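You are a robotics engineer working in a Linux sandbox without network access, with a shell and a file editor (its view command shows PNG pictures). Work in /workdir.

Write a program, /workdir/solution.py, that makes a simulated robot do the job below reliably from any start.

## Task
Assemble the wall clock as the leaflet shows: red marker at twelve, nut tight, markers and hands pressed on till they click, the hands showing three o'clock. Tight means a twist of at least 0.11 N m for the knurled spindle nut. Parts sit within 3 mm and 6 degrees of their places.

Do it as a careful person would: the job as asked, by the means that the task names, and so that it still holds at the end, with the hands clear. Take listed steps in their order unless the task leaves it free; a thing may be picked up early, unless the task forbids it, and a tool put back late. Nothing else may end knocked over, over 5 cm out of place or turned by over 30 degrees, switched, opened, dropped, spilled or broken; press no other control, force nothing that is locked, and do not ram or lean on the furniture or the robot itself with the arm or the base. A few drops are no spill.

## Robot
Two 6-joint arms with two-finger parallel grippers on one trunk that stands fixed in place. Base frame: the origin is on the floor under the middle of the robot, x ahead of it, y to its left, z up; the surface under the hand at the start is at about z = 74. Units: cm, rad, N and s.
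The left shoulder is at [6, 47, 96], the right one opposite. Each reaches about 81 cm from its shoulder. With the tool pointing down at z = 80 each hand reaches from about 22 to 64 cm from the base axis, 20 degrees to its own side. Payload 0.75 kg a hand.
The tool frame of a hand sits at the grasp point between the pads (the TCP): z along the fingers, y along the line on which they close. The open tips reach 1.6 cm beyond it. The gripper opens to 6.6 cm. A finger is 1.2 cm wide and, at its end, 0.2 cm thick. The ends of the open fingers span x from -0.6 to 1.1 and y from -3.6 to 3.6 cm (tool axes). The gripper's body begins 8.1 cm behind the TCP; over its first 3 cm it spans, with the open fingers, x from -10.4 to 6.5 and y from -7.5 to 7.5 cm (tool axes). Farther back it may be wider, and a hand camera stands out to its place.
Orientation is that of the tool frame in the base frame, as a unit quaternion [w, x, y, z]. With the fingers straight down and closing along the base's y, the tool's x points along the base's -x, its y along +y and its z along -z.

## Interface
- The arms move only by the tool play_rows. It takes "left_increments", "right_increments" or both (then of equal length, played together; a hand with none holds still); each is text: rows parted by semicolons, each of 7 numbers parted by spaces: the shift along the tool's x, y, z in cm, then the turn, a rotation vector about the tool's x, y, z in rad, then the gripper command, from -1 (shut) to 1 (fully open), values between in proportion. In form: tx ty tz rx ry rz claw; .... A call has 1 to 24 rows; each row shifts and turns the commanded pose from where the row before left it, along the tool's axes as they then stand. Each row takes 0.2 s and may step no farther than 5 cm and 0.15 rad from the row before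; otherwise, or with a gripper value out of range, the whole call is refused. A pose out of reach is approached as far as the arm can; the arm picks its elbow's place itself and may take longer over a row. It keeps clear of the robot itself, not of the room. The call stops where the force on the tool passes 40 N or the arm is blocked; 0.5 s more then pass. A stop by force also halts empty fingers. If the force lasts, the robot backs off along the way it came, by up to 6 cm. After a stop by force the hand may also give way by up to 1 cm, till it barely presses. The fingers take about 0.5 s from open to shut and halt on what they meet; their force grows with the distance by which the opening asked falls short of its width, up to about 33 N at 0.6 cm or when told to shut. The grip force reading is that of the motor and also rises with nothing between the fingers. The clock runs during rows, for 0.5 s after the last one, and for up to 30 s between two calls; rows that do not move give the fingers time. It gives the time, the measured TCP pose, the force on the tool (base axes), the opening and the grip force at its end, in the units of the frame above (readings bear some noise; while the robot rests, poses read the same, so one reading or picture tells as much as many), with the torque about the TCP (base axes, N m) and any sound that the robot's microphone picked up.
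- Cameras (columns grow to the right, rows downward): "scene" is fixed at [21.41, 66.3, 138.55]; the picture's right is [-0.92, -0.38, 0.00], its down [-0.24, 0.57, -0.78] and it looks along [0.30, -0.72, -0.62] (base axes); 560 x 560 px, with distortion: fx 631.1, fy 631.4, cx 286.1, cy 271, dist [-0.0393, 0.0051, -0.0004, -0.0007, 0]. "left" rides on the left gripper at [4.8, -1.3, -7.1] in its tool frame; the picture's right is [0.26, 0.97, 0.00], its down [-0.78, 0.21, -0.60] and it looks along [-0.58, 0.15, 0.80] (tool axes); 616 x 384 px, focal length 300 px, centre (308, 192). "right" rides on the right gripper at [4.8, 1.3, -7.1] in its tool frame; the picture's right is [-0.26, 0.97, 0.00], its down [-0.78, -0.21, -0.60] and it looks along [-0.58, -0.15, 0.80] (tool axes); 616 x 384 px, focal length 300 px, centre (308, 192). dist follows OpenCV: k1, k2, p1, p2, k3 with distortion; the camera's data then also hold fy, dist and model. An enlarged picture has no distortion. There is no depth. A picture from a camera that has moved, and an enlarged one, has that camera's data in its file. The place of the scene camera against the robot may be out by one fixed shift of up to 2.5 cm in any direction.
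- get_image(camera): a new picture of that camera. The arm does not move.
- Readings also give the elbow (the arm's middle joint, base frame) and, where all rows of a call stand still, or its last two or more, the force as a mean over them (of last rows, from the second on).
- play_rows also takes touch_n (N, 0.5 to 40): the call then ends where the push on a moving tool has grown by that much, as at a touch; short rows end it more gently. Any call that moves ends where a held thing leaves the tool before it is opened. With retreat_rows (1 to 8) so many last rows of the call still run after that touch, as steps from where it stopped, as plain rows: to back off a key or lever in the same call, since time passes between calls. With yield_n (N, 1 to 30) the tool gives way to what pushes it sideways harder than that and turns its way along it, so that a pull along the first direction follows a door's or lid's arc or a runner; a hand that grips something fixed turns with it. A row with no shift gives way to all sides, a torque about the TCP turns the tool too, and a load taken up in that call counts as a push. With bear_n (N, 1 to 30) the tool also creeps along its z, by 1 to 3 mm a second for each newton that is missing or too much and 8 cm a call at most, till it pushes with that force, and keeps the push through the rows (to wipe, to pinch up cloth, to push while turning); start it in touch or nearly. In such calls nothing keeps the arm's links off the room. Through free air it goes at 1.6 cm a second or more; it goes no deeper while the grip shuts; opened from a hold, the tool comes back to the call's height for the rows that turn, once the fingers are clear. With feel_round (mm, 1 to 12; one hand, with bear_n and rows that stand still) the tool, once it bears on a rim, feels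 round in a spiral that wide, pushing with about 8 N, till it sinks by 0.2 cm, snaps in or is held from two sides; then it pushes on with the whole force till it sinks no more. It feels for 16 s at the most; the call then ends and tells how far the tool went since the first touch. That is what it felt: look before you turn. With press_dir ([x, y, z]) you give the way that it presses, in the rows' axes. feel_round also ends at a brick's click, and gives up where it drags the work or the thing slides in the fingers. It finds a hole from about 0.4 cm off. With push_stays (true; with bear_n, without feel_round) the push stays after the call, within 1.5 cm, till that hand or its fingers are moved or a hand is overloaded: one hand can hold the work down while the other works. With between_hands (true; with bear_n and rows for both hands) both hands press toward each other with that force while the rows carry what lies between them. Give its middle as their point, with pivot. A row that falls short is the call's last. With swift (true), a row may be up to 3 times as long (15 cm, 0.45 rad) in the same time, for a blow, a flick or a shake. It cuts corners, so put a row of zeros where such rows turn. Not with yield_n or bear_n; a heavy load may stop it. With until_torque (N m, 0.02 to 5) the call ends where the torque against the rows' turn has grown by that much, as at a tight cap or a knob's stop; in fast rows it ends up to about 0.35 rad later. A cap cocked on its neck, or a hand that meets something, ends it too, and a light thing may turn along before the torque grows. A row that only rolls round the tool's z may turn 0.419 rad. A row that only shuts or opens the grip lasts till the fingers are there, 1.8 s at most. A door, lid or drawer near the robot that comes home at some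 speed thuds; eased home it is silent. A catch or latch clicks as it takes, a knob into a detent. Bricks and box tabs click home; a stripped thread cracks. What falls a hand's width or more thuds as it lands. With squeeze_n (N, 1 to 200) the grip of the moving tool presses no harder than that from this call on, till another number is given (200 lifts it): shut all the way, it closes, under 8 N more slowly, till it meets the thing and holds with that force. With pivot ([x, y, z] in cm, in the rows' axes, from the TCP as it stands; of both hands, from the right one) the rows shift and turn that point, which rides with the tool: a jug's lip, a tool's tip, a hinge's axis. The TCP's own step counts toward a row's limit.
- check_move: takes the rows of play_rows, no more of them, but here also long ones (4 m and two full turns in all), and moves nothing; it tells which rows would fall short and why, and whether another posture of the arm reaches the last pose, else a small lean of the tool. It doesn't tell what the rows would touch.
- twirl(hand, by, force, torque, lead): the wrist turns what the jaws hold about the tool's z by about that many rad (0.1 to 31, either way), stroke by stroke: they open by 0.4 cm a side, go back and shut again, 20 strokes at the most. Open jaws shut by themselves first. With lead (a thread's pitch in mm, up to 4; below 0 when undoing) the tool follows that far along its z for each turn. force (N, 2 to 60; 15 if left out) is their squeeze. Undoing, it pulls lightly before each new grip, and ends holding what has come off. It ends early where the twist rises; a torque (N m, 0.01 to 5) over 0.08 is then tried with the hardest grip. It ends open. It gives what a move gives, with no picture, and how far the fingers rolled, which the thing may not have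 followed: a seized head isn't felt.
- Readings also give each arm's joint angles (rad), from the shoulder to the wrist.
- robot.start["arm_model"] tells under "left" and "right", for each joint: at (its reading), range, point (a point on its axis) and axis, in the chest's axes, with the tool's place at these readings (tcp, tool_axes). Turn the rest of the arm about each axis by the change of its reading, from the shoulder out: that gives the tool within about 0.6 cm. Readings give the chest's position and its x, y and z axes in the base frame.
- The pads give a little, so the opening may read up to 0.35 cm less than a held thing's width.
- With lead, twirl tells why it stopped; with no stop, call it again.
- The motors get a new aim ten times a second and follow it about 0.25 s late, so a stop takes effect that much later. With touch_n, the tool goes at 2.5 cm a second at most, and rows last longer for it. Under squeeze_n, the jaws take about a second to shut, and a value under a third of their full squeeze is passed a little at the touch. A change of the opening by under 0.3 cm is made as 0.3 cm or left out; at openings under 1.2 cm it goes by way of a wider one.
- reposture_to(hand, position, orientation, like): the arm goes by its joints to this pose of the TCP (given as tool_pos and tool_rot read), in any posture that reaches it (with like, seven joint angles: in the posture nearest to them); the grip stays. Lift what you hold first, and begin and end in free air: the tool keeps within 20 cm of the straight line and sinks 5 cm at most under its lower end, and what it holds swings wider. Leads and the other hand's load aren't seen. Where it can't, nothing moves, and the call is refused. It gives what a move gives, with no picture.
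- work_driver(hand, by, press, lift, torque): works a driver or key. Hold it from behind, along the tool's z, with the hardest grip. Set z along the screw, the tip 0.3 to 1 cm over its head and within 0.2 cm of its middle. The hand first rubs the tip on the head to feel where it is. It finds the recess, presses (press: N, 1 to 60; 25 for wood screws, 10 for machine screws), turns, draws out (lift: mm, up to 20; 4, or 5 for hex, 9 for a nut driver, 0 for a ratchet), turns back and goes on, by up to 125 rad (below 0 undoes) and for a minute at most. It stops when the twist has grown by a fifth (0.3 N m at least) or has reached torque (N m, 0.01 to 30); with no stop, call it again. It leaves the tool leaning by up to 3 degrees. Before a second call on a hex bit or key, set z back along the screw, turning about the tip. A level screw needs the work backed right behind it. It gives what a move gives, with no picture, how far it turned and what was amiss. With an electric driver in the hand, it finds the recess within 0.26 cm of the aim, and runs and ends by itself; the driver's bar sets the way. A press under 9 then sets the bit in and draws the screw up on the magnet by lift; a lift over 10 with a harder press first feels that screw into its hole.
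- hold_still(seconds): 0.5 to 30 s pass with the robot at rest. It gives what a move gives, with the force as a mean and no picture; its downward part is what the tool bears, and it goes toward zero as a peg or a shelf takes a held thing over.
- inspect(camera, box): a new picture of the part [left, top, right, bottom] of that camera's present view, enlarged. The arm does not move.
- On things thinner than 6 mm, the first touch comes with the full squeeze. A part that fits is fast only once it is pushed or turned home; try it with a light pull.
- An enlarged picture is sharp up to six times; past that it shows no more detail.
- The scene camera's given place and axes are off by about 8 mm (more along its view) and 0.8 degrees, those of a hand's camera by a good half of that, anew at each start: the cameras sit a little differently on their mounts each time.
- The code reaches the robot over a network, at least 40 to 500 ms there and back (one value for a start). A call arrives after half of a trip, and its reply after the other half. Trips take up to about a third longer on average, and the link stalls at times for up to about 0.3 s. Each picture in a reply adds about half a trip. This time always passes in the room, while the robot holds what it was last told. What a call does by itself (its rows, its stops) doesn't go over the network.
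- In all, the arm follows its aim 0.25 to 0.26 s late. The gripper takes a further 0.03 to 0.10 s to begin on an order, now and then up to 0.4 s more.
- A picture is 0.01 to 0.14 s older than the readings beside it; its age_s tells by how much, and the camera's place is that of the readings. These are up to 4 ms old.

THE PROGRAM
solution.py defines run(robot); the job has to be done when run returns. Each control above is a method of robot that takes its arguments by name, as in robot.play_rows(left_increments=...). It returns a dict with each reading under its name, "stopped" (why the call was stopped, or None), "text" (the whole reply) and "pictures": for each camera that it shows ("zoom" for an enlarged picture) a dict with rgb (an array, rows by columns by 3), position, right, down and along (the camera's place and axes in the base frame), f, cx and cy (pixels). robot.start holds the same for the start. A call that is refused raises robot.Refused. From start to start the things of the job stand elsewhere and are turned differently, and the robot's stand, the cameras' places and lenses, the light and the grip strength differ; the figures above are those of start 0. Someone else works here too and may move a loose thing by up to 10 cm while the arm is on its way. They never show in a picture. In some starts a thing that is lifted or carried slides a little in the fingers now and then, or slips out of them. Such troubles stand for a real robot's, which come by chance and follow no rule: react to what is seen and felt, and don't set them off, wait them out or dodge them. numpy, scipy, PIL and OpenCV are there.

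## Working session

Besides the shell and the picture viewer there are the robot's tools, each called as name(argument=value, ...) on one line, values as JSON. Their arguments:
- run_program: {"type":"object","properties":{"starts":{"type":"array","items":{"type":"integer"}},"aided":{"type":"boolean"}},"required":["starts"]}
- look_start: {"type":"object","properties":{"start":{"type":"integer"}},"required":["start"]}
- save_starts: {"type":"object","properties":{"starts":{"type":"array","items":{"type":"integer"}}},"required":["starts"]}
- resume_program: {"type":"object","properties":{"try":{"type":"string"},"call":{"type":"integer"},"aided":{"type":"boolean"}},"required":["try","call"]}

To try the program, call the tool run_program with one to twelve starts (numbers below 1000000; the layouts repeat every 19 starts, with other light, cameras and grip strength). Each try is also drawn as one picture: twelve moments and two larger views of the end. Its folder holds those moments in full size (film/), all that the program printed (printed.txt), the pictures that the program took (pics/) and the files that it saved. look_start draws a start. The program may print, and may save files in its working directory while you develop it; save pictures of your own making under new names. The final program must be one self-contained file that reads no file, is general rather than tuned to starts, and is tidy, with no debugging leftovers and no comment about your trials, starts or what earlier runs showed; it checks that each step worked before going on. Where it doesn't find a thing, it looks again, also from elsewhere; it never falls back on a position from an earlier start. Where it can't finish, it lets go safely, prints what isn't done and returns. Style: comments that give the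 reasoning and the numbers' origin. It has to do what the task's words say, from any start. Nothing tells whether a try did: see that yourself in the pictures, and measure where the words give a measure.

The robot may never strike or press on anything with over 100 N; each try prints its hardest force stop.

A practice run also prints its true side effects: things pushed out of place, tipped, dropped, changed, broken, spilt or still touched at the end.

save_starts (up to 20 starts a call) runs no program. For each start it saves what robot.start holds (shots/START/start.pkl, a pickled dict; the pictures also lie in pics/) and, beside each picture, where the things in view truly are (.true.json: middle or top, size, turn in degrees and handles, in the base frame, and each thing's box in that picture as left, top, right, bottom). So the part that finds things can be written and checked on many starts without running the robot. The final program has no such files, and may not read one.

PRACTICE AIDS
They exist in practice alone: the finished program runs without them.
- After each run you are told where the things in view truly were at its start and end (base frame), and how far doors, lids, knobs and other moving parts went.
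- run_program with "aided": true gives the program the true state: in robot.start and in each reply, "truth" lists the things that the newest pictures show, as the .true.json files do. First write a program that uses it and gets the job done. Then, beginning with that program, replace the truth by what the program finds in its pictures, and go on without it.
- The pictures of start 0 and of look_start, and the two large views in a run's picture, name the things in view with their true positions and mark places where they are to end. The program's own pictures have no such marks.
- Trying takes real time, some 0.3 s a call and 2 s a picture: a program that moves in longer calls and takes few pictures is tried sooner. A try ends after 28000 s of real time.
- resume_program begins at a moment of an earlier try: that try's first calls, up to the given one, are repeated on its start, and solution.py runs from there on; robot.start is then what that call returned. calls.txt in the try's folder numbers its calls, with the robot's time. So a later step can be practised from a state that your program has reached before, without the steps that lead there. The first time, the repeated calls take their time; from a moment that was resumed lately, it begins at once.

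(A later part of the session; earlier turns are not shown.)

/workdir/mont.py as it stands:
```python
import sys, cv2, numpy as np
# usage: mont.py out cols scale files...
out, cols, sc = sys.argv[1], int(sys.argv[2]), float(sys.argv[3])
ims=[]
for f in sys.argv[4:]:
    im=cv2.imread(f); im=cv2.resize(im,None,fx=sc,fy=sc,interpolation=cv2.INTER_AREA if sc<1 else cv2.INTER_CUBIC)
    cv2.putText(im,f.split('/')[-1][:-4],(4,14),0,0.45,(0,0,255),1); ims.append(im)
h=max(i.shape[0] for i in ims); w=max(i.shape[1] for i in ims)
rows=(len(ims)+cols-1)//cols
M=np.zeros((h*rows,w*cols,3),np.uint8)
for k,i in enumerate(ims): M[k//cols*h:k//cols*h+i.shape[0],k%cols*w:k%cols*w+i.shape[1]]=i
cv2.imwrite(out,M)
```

View /workdir/start0/pics/000_scene.png

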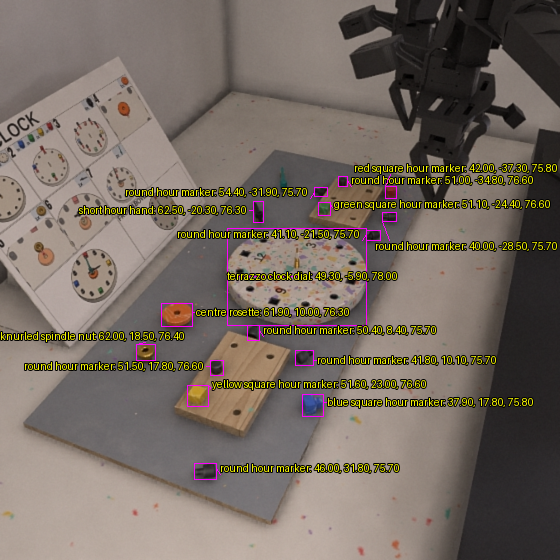

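```bash
cd /workdir; cat dev/cal1.py dev/cal3.py dev/fingerfit.py; cat solution.py; cat shots/0/pics/*scene*.true.json | head -60
```

```text
import sys; sys.path.insert(0,'/workdir/dev')
from base import *
from scipy.optimize import least_squares
def blobs(rgb):
    g=rgb.max(2).astype('f4')
    bg=cv2.morphologyEx(cv2.GaussianBlur(g,(0,0),1),cv2.MORPH_CLOSE,cv2.getStructuringElement(cv2.MORPH_ELLIPSE,(45,45)))
    m=((g<0.6*bg)&(bg>0.7*np.percentile(g,97))).astype('u1')
    n,lab,st,ce=cv2.connectedComponentsWithStats(m)
    out=[]
    for i in range(1,n):
        if st[i,4]<30: continue
        x,y,w,h,a=st[i]
        if x==0 or y==0 or x+w==616 or y+h==384: continue
        pts=np.argwhere(lab==i)[:,::-1].astype('i4'); hull=cv2.convexHull(pts); mm=np.zeros_like(m); cv2.fillConvexPoly(mm,hull,1)
        if a/mm.sum()<0.85: continue
        ring=cv2.dilate(mm,np.ones((7,7),'u1'))&~cv2.dilate(mm,np.ones((3,3),'u1'))
        if np.percentile(g[ring>0],10)<0.6*np.percentile(g,97): continue
        out.append([*ce[i],a])
    return np.array(out)
def proj(c,R,t,P):
    C=(P-t)@R; return C[:,:2]/C[:,2:]*c['f']+[c['cx'],c['cy']]
data={}
for s in (0,10,13):
    L=pickle.load(open(f'/workdir/runs/005_start{s}/log.pkl','rb')); data[s]=[]
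    for e in L:
        if e['kind']!='pic' or e['tag']!='dial': continue
        D=[t for t in L[0]['r']['truth'] if 'dial' in t['name']][0]
        c=e['c']; R=np.c_[c['right'],c['down'],c['along']]; t=c['position']
        B=blobs(c['rgb'])
        if len(B)<6: continue
        d=np.c_[(B[:,:2]-[c['cx'],c['cy']])/c['f'],np.ones(len(B))]@R.T; W=t+d*((77.4-t[2])/d[:,2:])
        a=np.radians(D['yaw']+30*np.arange(12)); H=np.c_[D['centre'][0]+9*np.cos(a),D['centre'][1]+9*np.sin(a),77.4+0*a]
        best=None
        for i in range(len(B)):
            for j in range(12):
                o=W[i]-H[j]
                if np.linalg.norm(o)>4: continue
                dd=np.linalg.norm(W[:,None]-o-H,axis=2); sc=np.maximum(0,1.8-dd.min(1)).sum()
                if best is None or sc>best[0]: best=(sc,dd)
        if best is None: continue
        dd=best[1]; I=np.where(dd.min(1)<1.8)[0]; J=dd.argmin(1)[I]
        if len(I)<6: continue
        f=lambda x:(proj(c,Rot.from_rotvec(x[:3]).as_matrix()@R,t+x[3:],H[J])-B[I,:2]).ravel()
        x=least_squares(f,np.zeros(6),loss='soft_l1',f_scale=0.5).x
        k=np.linalg.norm(f(x).reshape(-1,2),axis=1)<1.0; I,J=I[k],J[k]
        if len(I)<7: continue
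        x=least_squares(f,x).x
        Rt=Rot.from_rotvec(x[:3]).as_matrix()@R
        h=e['h']; p=np.array(e['r'][h+'_tool_pos']); Rm=q2R(e['r'][h+'_tool_rot'])
        tip=t+x[3:]+Rt@R.T@(p-t)
        data[s].append(dict(h=h,q=np.delete(e['r'][h+'_joint angles'],2),p=p,Rm=Rm,R=R,t=t,Rt=Rt,tt=t+x[3:],c=c,uv=B[I,:2],H=H[J],qc=ik(h,e['p'],e['R']),D=D))
        if s==0: print(h,len(I),'res %.2f'%np.sqrt((f(x)**2).mean()),'rot',np.degrees(x[:3]),'cam',x[3:],'tcp',tip-p,'q',data[s][-1]['q'])
pickle.dump(data,open('/workdir/dev/cal1.pkl','wb'))
print({s:len(v) for s,v in data.items()})
import sys; sys.path.insert(0,'/workdir/dev')
from base import *
from scipy.optimize import least_squares
data=pickle.load(open('/workdir/dev/cal1.pkl','rb'))
def rv(x): return Rot.from_rotvec(x).as_matrix()
def grav(h,q):
    # horizontal levers about joints 2,3,5 (rough)
    up=q[1]+A1; fo=q[1]+q[2]; p,R=fk(h,q); m=-1 if h=='left' else 1
    Z=R[:,2]; rad=rz(m*q[0])[:,0]
    t3=2*np.sin(fo)+1.0*(Z@rad)*0.4; t2=t3+3*np.sin(up)
    F=rz(m*q[0])@ry(fo); a4=m*F[:,2]; a5=(F@rz(m*q[3]))[:,1]
    com=Z*1.0-R[:,0]*0.15; T=np.cross(com,[0,0,-1])
    return np.array([0,t2/5,t3/2,T@a4,T@a5,T@Z*m*6])
for s in data:
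  for h in ('left','right'):
    D=[d for d in data[s] if d['h']==h]
    if len(D)<12: continue
    Rc=Rot.from_matrix([d['Rm'].T@d['R'] for d in D]).mean().as_matrix(); tc=np.mean([d['Rm'].T@(d['t']-d['p']) for d in D],0)
    for d in D:
        d['Rm']=d['R']@Rc.T; d['p']=d['t']-d['Rm']@tc
        d['q']=ik(h,d['p'],d['Rm']) if ik(h,d['p'],d['Rm']) is not None else d['q']; d['g']=grav(h,d['q'])
    Rc=D[0]['Rm'].T@D[0]['R']; tc=D[0]['Rm'].T@(D[0]['t']-D[0]['p'])
    def model(x,d,use):
        q=d['q']+use[0]*x[:6]+use[1]*x[15:21]*d['g']+use[2]*x[21:27]*np.sign(d['g'])+use[3]*x[27:33]*np.clip((d['qc']-d['q'])/0.005,-1,1)
        p,R=fk(h,q)
        Rt=R@rv(x[6:9])@Rc; t=p+R@(tc+x[9:12])+use[4]*x[12:15]
        return Rt,t
    for use in ([1,0,0,0,1],[1,1,1,1,1]):
        def f(x):
            o=[]
            for d in D:
                Rt,t=model(x,d,use); c=np.array([*d['D']['centre'][:2],77.4])
                o+=[*Rot.from_matrix(Rt@d['Rt'].T).as_rotvec()*15,*(t-(c+(d['tt']-c)*(1+x[33])))]
            return np.r_[o,x*0.01]
        x=least_squares(f,np.zeros(34)).x; r=f(x)[:-34].reshape(-1,6)
        print(s,h,len(D),use,'rot deg',np.degrees(r[:,:3].std(0)/15),'pos',r[:,3:].std(0))
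        if use[1] and not use[2] or use[3]: print('     dq',np.degrees(x[:6]),'camrot',np.degrees(x[6:9]),'campos',x[9:12],'base',x[12:15],'sc %.3f'%x[33],'\n     g',np.degrees(x[15:21]),'bl',np.degrees(x[21:27]),'fr',np.degrees(x[27:33]))
import sys,pickle; sys.path.insert(0,'/workdir/dev')
from clock import *
np.set_printoptions(precision=3,suppress=True,linewidth=200)
L=pickle.load(open('/workdir/dev/tips2.pkl','rb'))
S=[e for e in L if e['kind']=='pic' and e['tag']=='tip']
MOUNT={'left':pose([4.6,-1.24,-8.6],Rotation.from_euler('ZXZ',[-104.9,36.67,180],degrees=True).as_matrix()),'right':pose([4.6,1.27,-8.6],Rotation.from_euler('ZXZ',[-75.2,36.65,180],degrees=True).as_matrix())}
def fing(s,w,D=3.0):
    hw,g0,t0,a,b,c,d=s
    return [np.vstack([box([-hw,hw],[k*(w/2+g0),k*(w/2+g0+t0)],[0]),box([-hw-D*b,hw+D*a],[k*(w/2+g0+D*c),k*(w/2+g0+t0+D*d)],[-D])]) for k in (-1,1)]
sh=np.array([0.4,0,0.13,0.25,0.35,0.08,0.38])
picks={0:[(108,106.5),(105.5,166),(515.9,204.6),(491.9,253.1)],4:[(93.6,225.1),(123.1,276.6),(541,119),(543,184)]}
T={}
for k,h in ((0,'left'),(4,'right')):
    v=View(S[k]['c'],MOUNT[h]); P=np.array([[.4,-3.3,0],[-.4,-3.3,0],[.4,3.3,0],[-.4,3.3,0]])
    x=least_squares(lambda x:np.r_[(v.project(apply(twist(x),P))-picks[k]).ravel(),x[3:]*100],np.zeros(6)); print(x.x,x.fun.round(1)); T[h]=x.x
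for it,reach in enumerate((14,10,6,4,3,3)):
    obs=[]
    for k in (0,1,2,4,5,6):
        h=S[k]['h']; w=S[k]['r'][h+'_gripper_width']; v=View(S[k]['c'],MOUNT[h]); v.hidden[:]=0
        F=fing(sh,w)
        for j in (0,1):
            p,uv,n=outline(v,[F[j]],twist(T[h])); kk=p[:,2]>-2.5; p,uv,n=p[kk],uv[kk],n[kk]
            pr=edge_profiles(v,'black',uv,n,reach); i=pr.argmax(1).clip(1,2*reach-1); a,b,c=(pr[np.arange(len(i)),i+d] for d in (-1,0,1))
            e=i-reach+np.clip((a-c)/np.minimum(2*(a-2*b+c),-1e-6),-1,1); g=b>0.08
            obs.append((h,w,j,v,(uv+e[:,None]*n)[g]))
    def res(x):
        o=[]
        for h,w,j,v,U in obs:
            uv=v.project(apply(twist(x[7:13] if h=='left' else x[13:19]),fing(x[:7],w)[j])); ring=cv2.convexHull(uv.astype('f4'),returnPoints=False)[:,0]
            sd=np.roll(uv[ring],-1,0)-uv[ring]; n=sd[:,::-1]*[1,-1]/norm(sd,axis=1)[:,None]
            o+=list((U@n.T-(uv[ring]*n).sum(1)).max(1))
        return np.r_[o,x[10:13]*100,x[16:19]*100]
    r=least_squares(res,np.r_[sh,T['left'],T['right']],loss='cauchy',f_scale=max(0.3,reach/5)); x=r.x
    sh,T['left'],T['right']=x[:7],x[7:13],x[13:]
    print(sh,[np.r_[t[:3],deg(t[3:])] for t in T.values()],np.median(np.abs(r.fun)))
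ims=[]
for k in (0,1,2,4,5,6):
    h=S[k]['h']; v=View(S[k]['c'],MOUNT[h]); im=(255*(v.rgb[...,::-1]/255)**0.7).astype('u1').copy()
    for u in outline(v,fing(sh,S[k]['r'][h+'_gripper_width'],5),twist(T[h]),6)[1]: cv2.circle(im,tuple(np.round(u).astype(int)),1,(0,0,255),-1)
    ims.append(im)
cv2.imwrite('/workdir/pics/m.png',np.vstack([np.hstack(ims[:3]),np.hstack(ims[3:])]))
import sys; sys.path.insert(0,'/workdir/dev')
from base import *
def run(robot):
    L=Arm(robot,'left');R=Arm(robot,'right')
    A=R; h='right'
    L.go([30,30,100],tool(-20),quiet=True)
    f=open('res.txt','w')
    def err(p): return (A.meas()[0]-p)*10
    for p,Rt in (([46,-12,86],tool(38,5)),([55,-8,86],tool(38,28)),([52,-10,86],tool(0,49)),([42,-14,86],tool(90,49)),([34,-18,86],tool(170,-41))):
        p=np.array(p,float); q=ik(h,p,Rt); print('target',p,q,file=f)
        def fmt(E): return ' | '.join('%.1f %.1f %.1f'%tuple(e) for e in E)
        A.go(p+[0,0,5],Rt,quiet=True); A.line(p,n=4,quiet=True); E=[err(p)]
        for i in range(9):
            A.line(A.p-0.07*E[-1],quiet=True); E.append(err(p))
        A.line(A.p-[0,0,1.2],n=4,quiet=True); E.append(err(p-[0,0,1.2]))
        print(' int ',fmt(E),file=f)
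        for name,back,n in (('rep4',[0.012,-0.06,0.03,0.04,-0.04,0.04],4),('rep8',[0.012,-0.06,0.03,0.04,-0.04,0.04],8),('up',None,5)):
            E=[]; off=np.zeros(3)
            for i in range(5):
                qc=ik(h,p+off,Rt)
                if back is None:
                    P=[(p+off+[0,0,z],Rt) for z in [1.5,3,3,3]+list(np.linspace(3,0,n+1)[1:])]
                else:
                    P=[fk(h,qc+np.array(back)*z) for z in [.5,1,1,1]+list(np.linspace(1,0,n+1)[1:])]
                A.play(P,quiet=True); E.append(err(p)); off-=E[-1]/10
            A.line(A.p-[0,0,1.2],n=4,quiet=True); E.append(err(p-[0,0,1.2]))
            print(' '+name,fmt(E),file=f)
        A.line(p+[0,0,5],quiet=True)
    f.close()
{"time_s": 0.0, "things": [{"name": "terrazzo clock dial", "centre": [49.3, -5.9, 78.0], "size": [22.0, 22.0, 6.3], "yaw": -91.0, "tilt": 0, "foot_top_z": [74.9, 81.2], "box": [227, 228, 366, 325]}, {"name": "centre rosette", "centre": [61.9, 10.0, 76.3], "size": [4.4, 4.4, 0.8], "yaw": -91.0, "tilt": 0, "foot_top_z": [75.9, 76.7], "box": [161, 303, 192, 326]}, {"name": "round hour marker", "centre": [41.8, 10.1, 75.7], "size": [1.6, 1.6, 2.4], "yaw": -31.0, "tilt": 90, "foot_top_z": [74.7, 76.6], "box": [295, 350, 313, 365]}, {"name": "round hour marker", "centre": [46.0, 31.8, 75.7], "size": [1.6, 1.6, 2.4], "yaw": 119.0, "tilt": 90, "foot_top_z": [74.7, 76.6], "box": [194, 463, 216, 479]}, {"name": "yellow square hour marker", "centre": [51.6, 23.0, 76.6], "size": [1.8, 1.8, 2.4], "yaw": -91.0, "tilt": 0, "foot_top_z": [75.4, 77.8], "box": [187, 385, 208, 406]}, {"name": "round hour marker", "centre": [50.4, 8.4, 75.7], "size": [1.6, 1.6, 2.4], "yaw": 13.0, "tilt": 90, "foot_top_z": [74.7, 76.6], "box": [247, 325, 259, 340]}, {"name": "round hour marker",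 "centre": [51.5, 17.8, 76.6], "size": [1.6, 1.6, 2.4], "yaw": -91.0, "tilt": 0, "foot_top_z": [75.4, 77.8], "box": [210, 360, 223, 375]}, {"name": "green square hour marker", "centre": [51.1, -24.4, 76.6], "size": [1.8, 1.8, 2.4], "yaw": -91.0, "tilt": 0, "foot_top_z": [75.4, 77.8], "box": [318, 202, 330, 215]}, {"name": "round hour marker", "centre": [41.1, -21.5, 75.7], "size": [1.6, 1.6, 2.4], "yaw": -43.0, "tilt": 90, "foot_top_z": [74.7, 76.6], "box": [366, 230, 380, 240]}, {"name": "round hour marker", "centre": [40.0, -28.5, 75.7], "size": [1.6, 1.6, 2.4], "yaw": -66.0, "tilt": 90, "foot_top_z": [74.7, 76.6], "box": [382, 212, 396, 221]}, {"name": "blue square hour marker", "centre": [37.9, 17.8, 75.8], "size": [1.8, 1.8, 2.4], "yaw": -143.0, "tilt": 90, "foot_top_z": [74.9, 76.7], "box": [302, 394, 323, 416]}, {"name": "round hour marker", "centre": [54.4, -31.9, 75.7], "size": [1.6, 1.6, 2.4], "yaw": -90.0, "tilt": 90, "foot_top_z": [74.8, 76.6], "box": [314, 187, 327, 196]}, {"name": "round hour marker", "centre": [51.0, -34.8, 76.6], "size": [1.6, 1.6, 2.4], "yaw": -91.0, "tilt": 0, "foot_top_z": [75.4, 77.8], "box": [338, 176, 347, 186]}, {"name": "red square hour marker", "centre": [42.0, -37.3, 75.8], "size": [1.8, 1.8, 2.4], "yaw": -66.0, "tilt": 90, "foot_top_z": [74.9, 76.7], "box": [385, 186, 396, 198]}, {"name": "knurled spindle nut", "centre": [62.0, 18.5, 76.4], "size": [2.4, 2.4, 1.0], "yaw": -91.0, "tilt": 0, "foot_top_z": [75.9, 76.8], "box": [136, 344, 155, 360]}, {"name": "short hour hand", "centre": [62.5, -20.3, 76.3], "size": [7.0, 1.4, 0.9], "yaw": -56.0, "tilt": 0, "foot_top_z": [75.9, 76.8], "box": [253, 201, 263, 222]}]}
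```

```bash
cd /workdir; cat dev/cal2.py dev/stiff.py; ls runs runs/005_start0 | head -40; ls pics
```

```text
import sys; sys.path.insert(0,'/workdir/dev')
from base import *
from scipy.optimize import least_squares
data=pickle.load(open('/workdir/dev/cal1.pkl','rb'))
def rv(x): return Rot.from_rotvec(x).as_matrix()
def grav(h,q):
    # horizontal levers about joints 2,3,5 (rough)
    up=q[1]+A1; fo=q[1]+q[2]; p,R=fk(h,q); m=-1 if h=='left' else 1
    Z=R[:,2]; rad=rz(m*q[0])[:,0]
    t3=2*np.sin(fo)+1.0*(Z@rad)*0.4; t2=t3+3*np.sin(up)
    F=rz(m*q[0])@ry(fo); a4=m*F[:,2]; a5=(F@rz(m*q[3]))[:,1]
    com=Z*1.0-R[:,0]*0.15; T=np.cross(com,[0,0,-1])
    return np.array([0,t2/5,t3/2,T@a4,T@a5,T@Z*m*6])
for s in data:
  for h in ('left','right'):
    D=[d for d in data[s] if d['h']==h]
    if len(D)<12: continue
    for d in D:
        d['q']=ik(h,d['p'],d['Rm']) if ik(h,d['p'],d['Rm']) is not None else d['q']; d['g']=grav(h,d['q'])
    Rc=D[0]['Rm'].T@D[0]['R']; tc=D[0]['Rm'].T@(D[0]['t']-D[0]['p'])
    def model(x,d,use):
        q=d['q']+use[0]*x[:6]+use[1]*x[15:21]*d['g']+use[2]*x[21:27]*np.sign(d['g'])+use[3]*x[27:33]*np.clip((d['qc']-d['q'])/0.005,-1,1)
        p,R=fk(h,q)
        Rt=R@rv(x[6:9])@Rc; t=p+R@(tc+x[9:12])+use[4]*x[12:15]
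        return Rt,t
    for use in ([1,0,0,0,0],[1,0,0,0,1],[1,1,0,0,1],[1,1,1,0,1],[1,1,1,1,1]):
        def f(x):
            o=[]
            for d in D:
                Rt,t=model(x,d,use); c=np.array([*d['D']['centre'][:2],77.4])
                o+=[*Rot.from_matrix(Rt@d['Rt'].T).as_rotvec()*15,*(t-(c+(d['tt']-c)*(1+x[33])))]
            return np.r_[o,x*0.01]
        x=least_squares(f,np.zeros(34)).x; r=f(x)[:-34].reshape(-1,6)
        print(s,h,len(D),use,'rot deg',np.degrees(r[:,:3].std(0)/15),'pos',r[:,3:].std(0))
        if use[1] and not use[2] or use[3]: print('     dq',np.degrees(x[:6]),'camrot',np.degrees(x[6:9]),'campos',x[9:12],'base',x[12:15],'sc %.3f'%x[33],'\n     g',np.degrees(x[15:21]),'bl',np.degrees(x[21:27]),'fr',np.degrees(x[27:33]))
import sys; sys.path.insert(0,'/workdir/dev')
from base import *
def jac(h,q):
    p,R=fk(h,q); J=np.zeros((6,6))
    for j in range(6):
        d=np.zeros(6); d[j]=1e-5; p2,R2=fk(h,q+d); J[:3,j]=(p2-p)/1e-5/100; J[3:,j]=Rot.from_matrix(R2@R.T).as_rotvec()/1e-5
    return J
for s in (0,13):
  L=pickle.load(open(f'/workdir/runs/005_start{s}/log.pkl','rb'))
  for h in ('left','right'):
    E=[];T=[];Q=[]
    for e in L:
        if e['kind']!='move' or e['h']!=h: continue
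        r=e['r']; q=np.delete(r[h+'_joint angles'],2); qc=ik(h,e['p'],e['R'])
        E.append(qc-q); T.append(jac(h,q).T@np.r_[r[h+'_force'],r[h+'_wrist_torque']]); Q.append(q)
    E=np.array(E);T=np.array(T);Q=np.array(Q)
    print(s,h)
    for j in range(6):
        a=np.polyfit(E[:,j],T[:,j],1); print('  j',j,'k %.1f off %.2f res %.2f'%(a[0],a[1],np.std(T[:,j]-np.polyval(a,E[:,j]))),'lag mrad',np.sort(E[:,j]*1000).round().astype(int)[::2])
runs:
002_start14
003_start0
004_start17
005_start0
005_start10
005_start13
006_start2
007_start2
008_start5

runs/005_start0:
calls.txt
film
film.png
log.pkl
pics
printed.txt
solution.py
m.png
ov_a.png
ov_b.png
s0.png
s1.png
s2.png
s3.png
s4.png
s5.png
s6.png
s7.png
```

```bash
cd /workdir; python3 - <<'P'
import pickle,numpy as np
np.set_printoptions(precision=2,suppress=True,linewidth=200)
for s in range(19):
    d=pickle.load(open(f'shots/{s}/start.pkl','rb'))
    if s==0: print(d.keys()); print(d['arm_model']['left'])
    am=d['arm_model']
    k=[x for x in am['left'] if x not in('tcp','tool_axes')]
    J=am['left'][k[0]]
    print(s,d['chest position'],np.array(d['chest axes']).ravel(),J[1]['point'],d['left_tool_pos'],d['right_tool_pos'],d['pictures']['left']['f'],d['pictures']['left']['cx'],d['pictures']['left']['cy'],d['pictures']['right']['f'])
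P
python3 - <<'P'
import pickle
L=pickle.load(open('/workdir/dev/tips2.pkl','rb'))
for e in L:
    if e['kind']=='pic': print(e['h'],e['tag'],e['box'],{k:v for k,v in e['c'].items() if k in('f','cx','cy','age_s')},e['c']['rgb'].shape)
P
```

```text
dict_keys(['stopped', 'text', 'time', 'left_tool_pos', 'left_tool_rot', 'left_force', 'left_wrist_torque', 'left_gripper_width', 'left_grip_force', 'left_joint angles', 'left_elbow', 'right_tool_pos', 'right_tool_rot', 'right_force', 'right_wrist_torque', 'right_gripper_width', 'right_grip_force', 'right_joint angles', 'right_elbow', 'chest position', 'chest axes', 'pictures', 'arm_model'])
{'at': [1.05976, 0.3269, 0.0, 1.15907, 0.0007, 1.66923, 1.05837], 'range': [[-3.05433, 3.05433], [-1.81514, 1.22173], [0.0, 0.0], [0.03491, 3.10669], [-3.05433, 3.05433], [-1.8326, 2.19911], [-3.05433, 3.05433]], 'point': [[6.0, 47.0, -4.81], [6.0, 47.0, 0.0], [6.0, 47.0, 0.0], [13.47, 33.68, 26.5], [23.21, 16.3, 28.19], [28.09, 7.6, 29.04], [28.01, 7.72, 18.57]], 'axis': [[0.0, 0.0, -1.0], [0.8723, 0.489, 0.0], [0.0, 0.0, 0.0], [0.8723, 0.489, 0.0], [-0.4873, 0.8691, -0.0848], [0.8723, 0.489, -0.0008], [0.0073, -0.0115, 0.9999]], 'slides': [False, False, False, False, False, False, False], 'tcp': [27.95, 7.83, 9.07], 'tool_axes': [[-1.0, 0.0007, 0.0065], [0.0008, 0.9999, 0.0115], [-0.0065, 0.0115, -0.9999]]}
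left tipfull None {'f': 300.0, 'cx': 308.0, 'cy': 192.0, 'age_s': 0.045} (384, 616, 3)
left tip [150, 60, 450, 247] {'f': 616.0, 'cx': 324.4, 'cy': 271.1, 'age_s': 0.031} (384, 616, 3)
left tipfull None {'f': 300.0, 'cx': 308.0, 'cy': 192.0, 'age_s': 0.053} (384, 616, 3)
left tip [150, 60, 450, 247] {'f': 616.0, 'cx': 324.4, 'cy': 271.1, 'age_s': 0.035} (384, 616, 3)
left tipfull None {'f': 300.0, 'cx': 308.0, 'cy': 192.0, 'age_s': 0.03} (384, 616, 3)
left tip [150, 60, 450, 247] {'f': 616.0, 'cx': 324.4, 'cy': 271.1, 'age_s': 0.032} (384, 616, 3)
left tipfull None {'f': 300.0, 'cx': 308.0, 'cy': 192.0, 'age_s': 0.033} (384, 616, 3)
left tip [150, 60, 450, 247] {'f': 616.0, 'cx': 324.4, 'cy': 271.1, 'age_s': 0.042} (384, 616, 3)
right tipfull None {'f': 300.0, 'cx': 308.0, 'cy': 192.0, 'age_s': 0.024} (384, 616, 3)
right tip [150, 60, 450, 247] {'f': 616.0, 'cx': 324.4, 'cy': 271.1, 'age_s': 0.033} (384, 616, 3)
right tipfull None {'f': 300.0, 'cx': 308.0, 'cy': 192.0, 'age_s': 0.051} (384, 616, 3)
right tip [150, 60, 450, 247] {'f': 616.0, 'cx': 324.4, 'cy': 271.1, 'age_s': 0.047} (384, 616, 3)
right tipfull None {'f': 300.0, 'cx': 308.0, 'cy': 192.0, 'age_s': 0.042} (384, 616, 3)
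right tip [150, 60, 450, 247] {'f': 616.0, 'cx': 324.4, 'cy': 271.1, 'age_s': 0.041} (384, 616, 3)
right tipfull None {'f': 300.0, 'cx': 308.0, 'cy': 192.0, 'age_s': 0.039} (384, 616, 3)
right tip [150, 60, 450, 247] {'f': 616.0, 'cx': 324.4, 'cy': 271.1, 'age_s': 0.035} (384, 616, 3)Traceback (most recent call last):
  File "<stdin>", line 9, in <module>
TypeError: 'float' object is not subscriptable
```

```bash
cd /workdir; python3 - <<'P'
import pickle,numpy as np
np.set_printoptions(precision=2,suppress=True,linewidth=200)
for s in range(19):
    d=pickle.load(open(f'shots/{s}/start.pkl','rb'))
    am=d['arm_model']
    print(s,d['chest position'],np.array(d['chest axes']).ravel(),am['left']['point'][1],am['right']['point'][1],d['left_tool_pos'],d['right_tool_pos'],d['pictures']['left']['f'],d['pictures']['left']['cx'],d['pictures']['left']['cy'],d['pictures']['right']['f'], [k for k in d['pictures']['left'] if k not in('rgb',)] if s==0 else '')
P
python3 mont.py pics/m.png 3 1 shots/1/pics/*left.png shots/1/pics/*right.png shots/4/pics/*left.png shots/4/pics/*right.png shots/7/pics/*left.png shots/7/pics/*right.png
```

```text
0 [-0.02, -0.01, 96.0] [1. 0. 0. 0. 1. 0. 0. 0. 1.] [6.0, 47.0, 0.0] [6.0, -47.0, 0.0] [27.96, 7.84, 105.07] [37.0, -19.51, 100.57] 300.0 308.0 192.0 300.0 ['position', 'right', 'down', 'along', 'f', 'cx', 'cy', 'age_s']
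1 [-0.0, 0.01, 95.98] [ 1.  0.  0. -0.  1.  0.  0.  0.  1.] [6.0, 47.0, 0.0] [6.0, -47.0, 0.0] [34.96, 5.63, 100.37] [42.17, -28.23, 100.36] 300.0 308.0 192.0 300.0 
2 [0.01, 0.0, 95.98] [1. 0. 0. 0. 1. 0. 0. 0. 1.] [6.0, 47.0, 0.0] [6.0, -47.0, 0.0] [34.6, 7.52, 96.8] [31.88, -15.43, 104.68] 300.0 308.0 192.0 300.0 
3 [0.02, 0.0, 96.0] [1. 0. 0. 0. 1. 0. 0. 0. 1.] [6.0, 47.0, 0.0] [6.0, -47.0, 0.0] [35.12, 4.43, 98.91] [42.76, -27.41, 99.22] 300.0 308.0 192.0 300.0 
4 [-0.0, -0.0, 95.99] [1. 0. 0. 0. 1. 0. 0. 0. 1.] [6.0, 47.0, 0.0] [6.0, -47.0, 0.0] [37.44, 18.67, 99.27] [38.2, -17.0, 96.95] 300.0 308.0 192.0 300.0 
5 [-0.01, -0.01, 96.01] [1. 0. 0. 0. 1. 0. 0. 0. 1.] [6.0, 47.0, 0.0] [6.0, -47.0, 0.0] [34.8, 6.09, 96.78] [42.31, -28.36, 101.25] 300.0 308.0 192.0 300.0 
6 [-0.01, 0.01, 96.01] [ 1.  0.  0. -0.  1.  0.  0.  0.  1.] [6.0, 47.0, 0.0] [6.0, -47.0, 0.0] [33.42, 11.52, 103.44] [31.15, -16.85, 109.23] 300.0 308.0 192.0 300.0 
7 [-0.0, -0.0, 96.01] [1. 0. 0. 0. 1. 0. 0. 0. 1.] [6.0, 47.0, 0.0] [6.0, -47.0, 0.0] [28.46, 5.86, 105.11] [39.58, -23.07, 100.1] 300.0 308.0 192.0 300.0 
8 [-0.01, -0.02, 96.0] [1. 0. 0. 0. 1. 0. 0. 0. 1.] [6.0, 47.0, 0.0] [6.0, -47.0, 0.0] [34.14, 9.44, 100.79] [41.81, -34.22, 103.78] 300.0 308.0 192.0 300.0 
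9 [-0.01, -0.0, 96.0] [1. 0. 0. 0. 1. 0. 0. 0. 1.] [6.0, 47.0, 0.0] [6.0, -47.0, 0.0] [34.75, 6.63, 96.86] [35.43, -22.16, 107.74] 300.0 308.0 192.0 300.0 
10 [-0.01, -0.01, 96.0] [1. 0. 0. 0. 1. 0. 0. 0. 1.] [6.0, 47.0, 0.0] [6.0, -47.0, 0.0] [27.88, 8.11, 106.32] [32.5, -14.11, 102.83] 300.0 308.0 192.0 300.0 
11 [-0.0, 0.0, 96.02] [ 1.  0.  0. -0.  1.  0.  0.  0.  1.] [6.0, 47.0, 0.0] [6.0, -47.0, 0.0] [34.72, 6.96, 100.54] [33.19, -25.51, 109.45] 300.0 308.0 192.0 300.0 
12 [-0.01, 0.0, 96.02] [1. 0. 0. 0. 1. 0. 0. 0. 1.] [6.0, 47.0, 0.0] [6.0, -47.0, 0.0] [34.4, 8.62, 103.83] [41.17, -33.87, 100.32] 300.0 308.0 192.0 300.0 
13 [-0.0, -0.0, 95.99] [1. 0. 0. 0. 1. 0. 0. 0. 1.] [6.0, 47.0, 0.0] [6.0, -47.0, 0.0] [33.36, 11.97, 104.38] [31.8, -15.69, 104.73] 300.0 308.0 192.0 300.0 
14 [0.0, -0.0, 96.01] [1. 0. 0. 0. 1. 0. 0. 0. 1.] [6.0, 47.0, 0.0] [6.0, -47.0, 0.0] [34.55, 7.79, 100.85] [42.97, -28.75, 103.31] 300.0 308.0 192.0 300.0 
15 [0.01, 0.02, 96.0] [1. 0. 0. 0. 1. 0. 0. 0. 1.] [6.0, 47.0, 0.0] [6.0, -47.0, 0.0] [33.38, 11.98, 104.58] [37.49, -18.47, 100.57] 300.0 308.0 192.0 300.0 
16 [-0.0, -0.01, 96.01] [1. 0. 0. 0. 1. 0. 0. 0. 1.] [6.0, 47.0, 0.0] [6.0, -47.0, 0.0] [32.85, 13.28, 102.39] [31.18, -16.72, 105.58] 300.0 308.0 192.0 300.0 
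17 [-0.01, -0.01, 95.99] [ 1.  0.  0. -0.  1.  0.  0.  0.  1.] [6.0, 47.0, 0.0] [6.0, -47.0, 0.0] [34.92, 5.99, 99.82] [35.36, -22.31, 104.89] 300.0 308.0 192.0 300.0 
18 [-0.01, 0.0, 96.0] [1. 0. 0. 0. 1. 0. 0. 0. 1.] [6.0, 47.0, 0.0] [6.0, -47.0, 0.0] [34.88, 5.93, 96.74] [37.07, -24.34, 101.11] 300.0 308.0 192.0 300.0 
```

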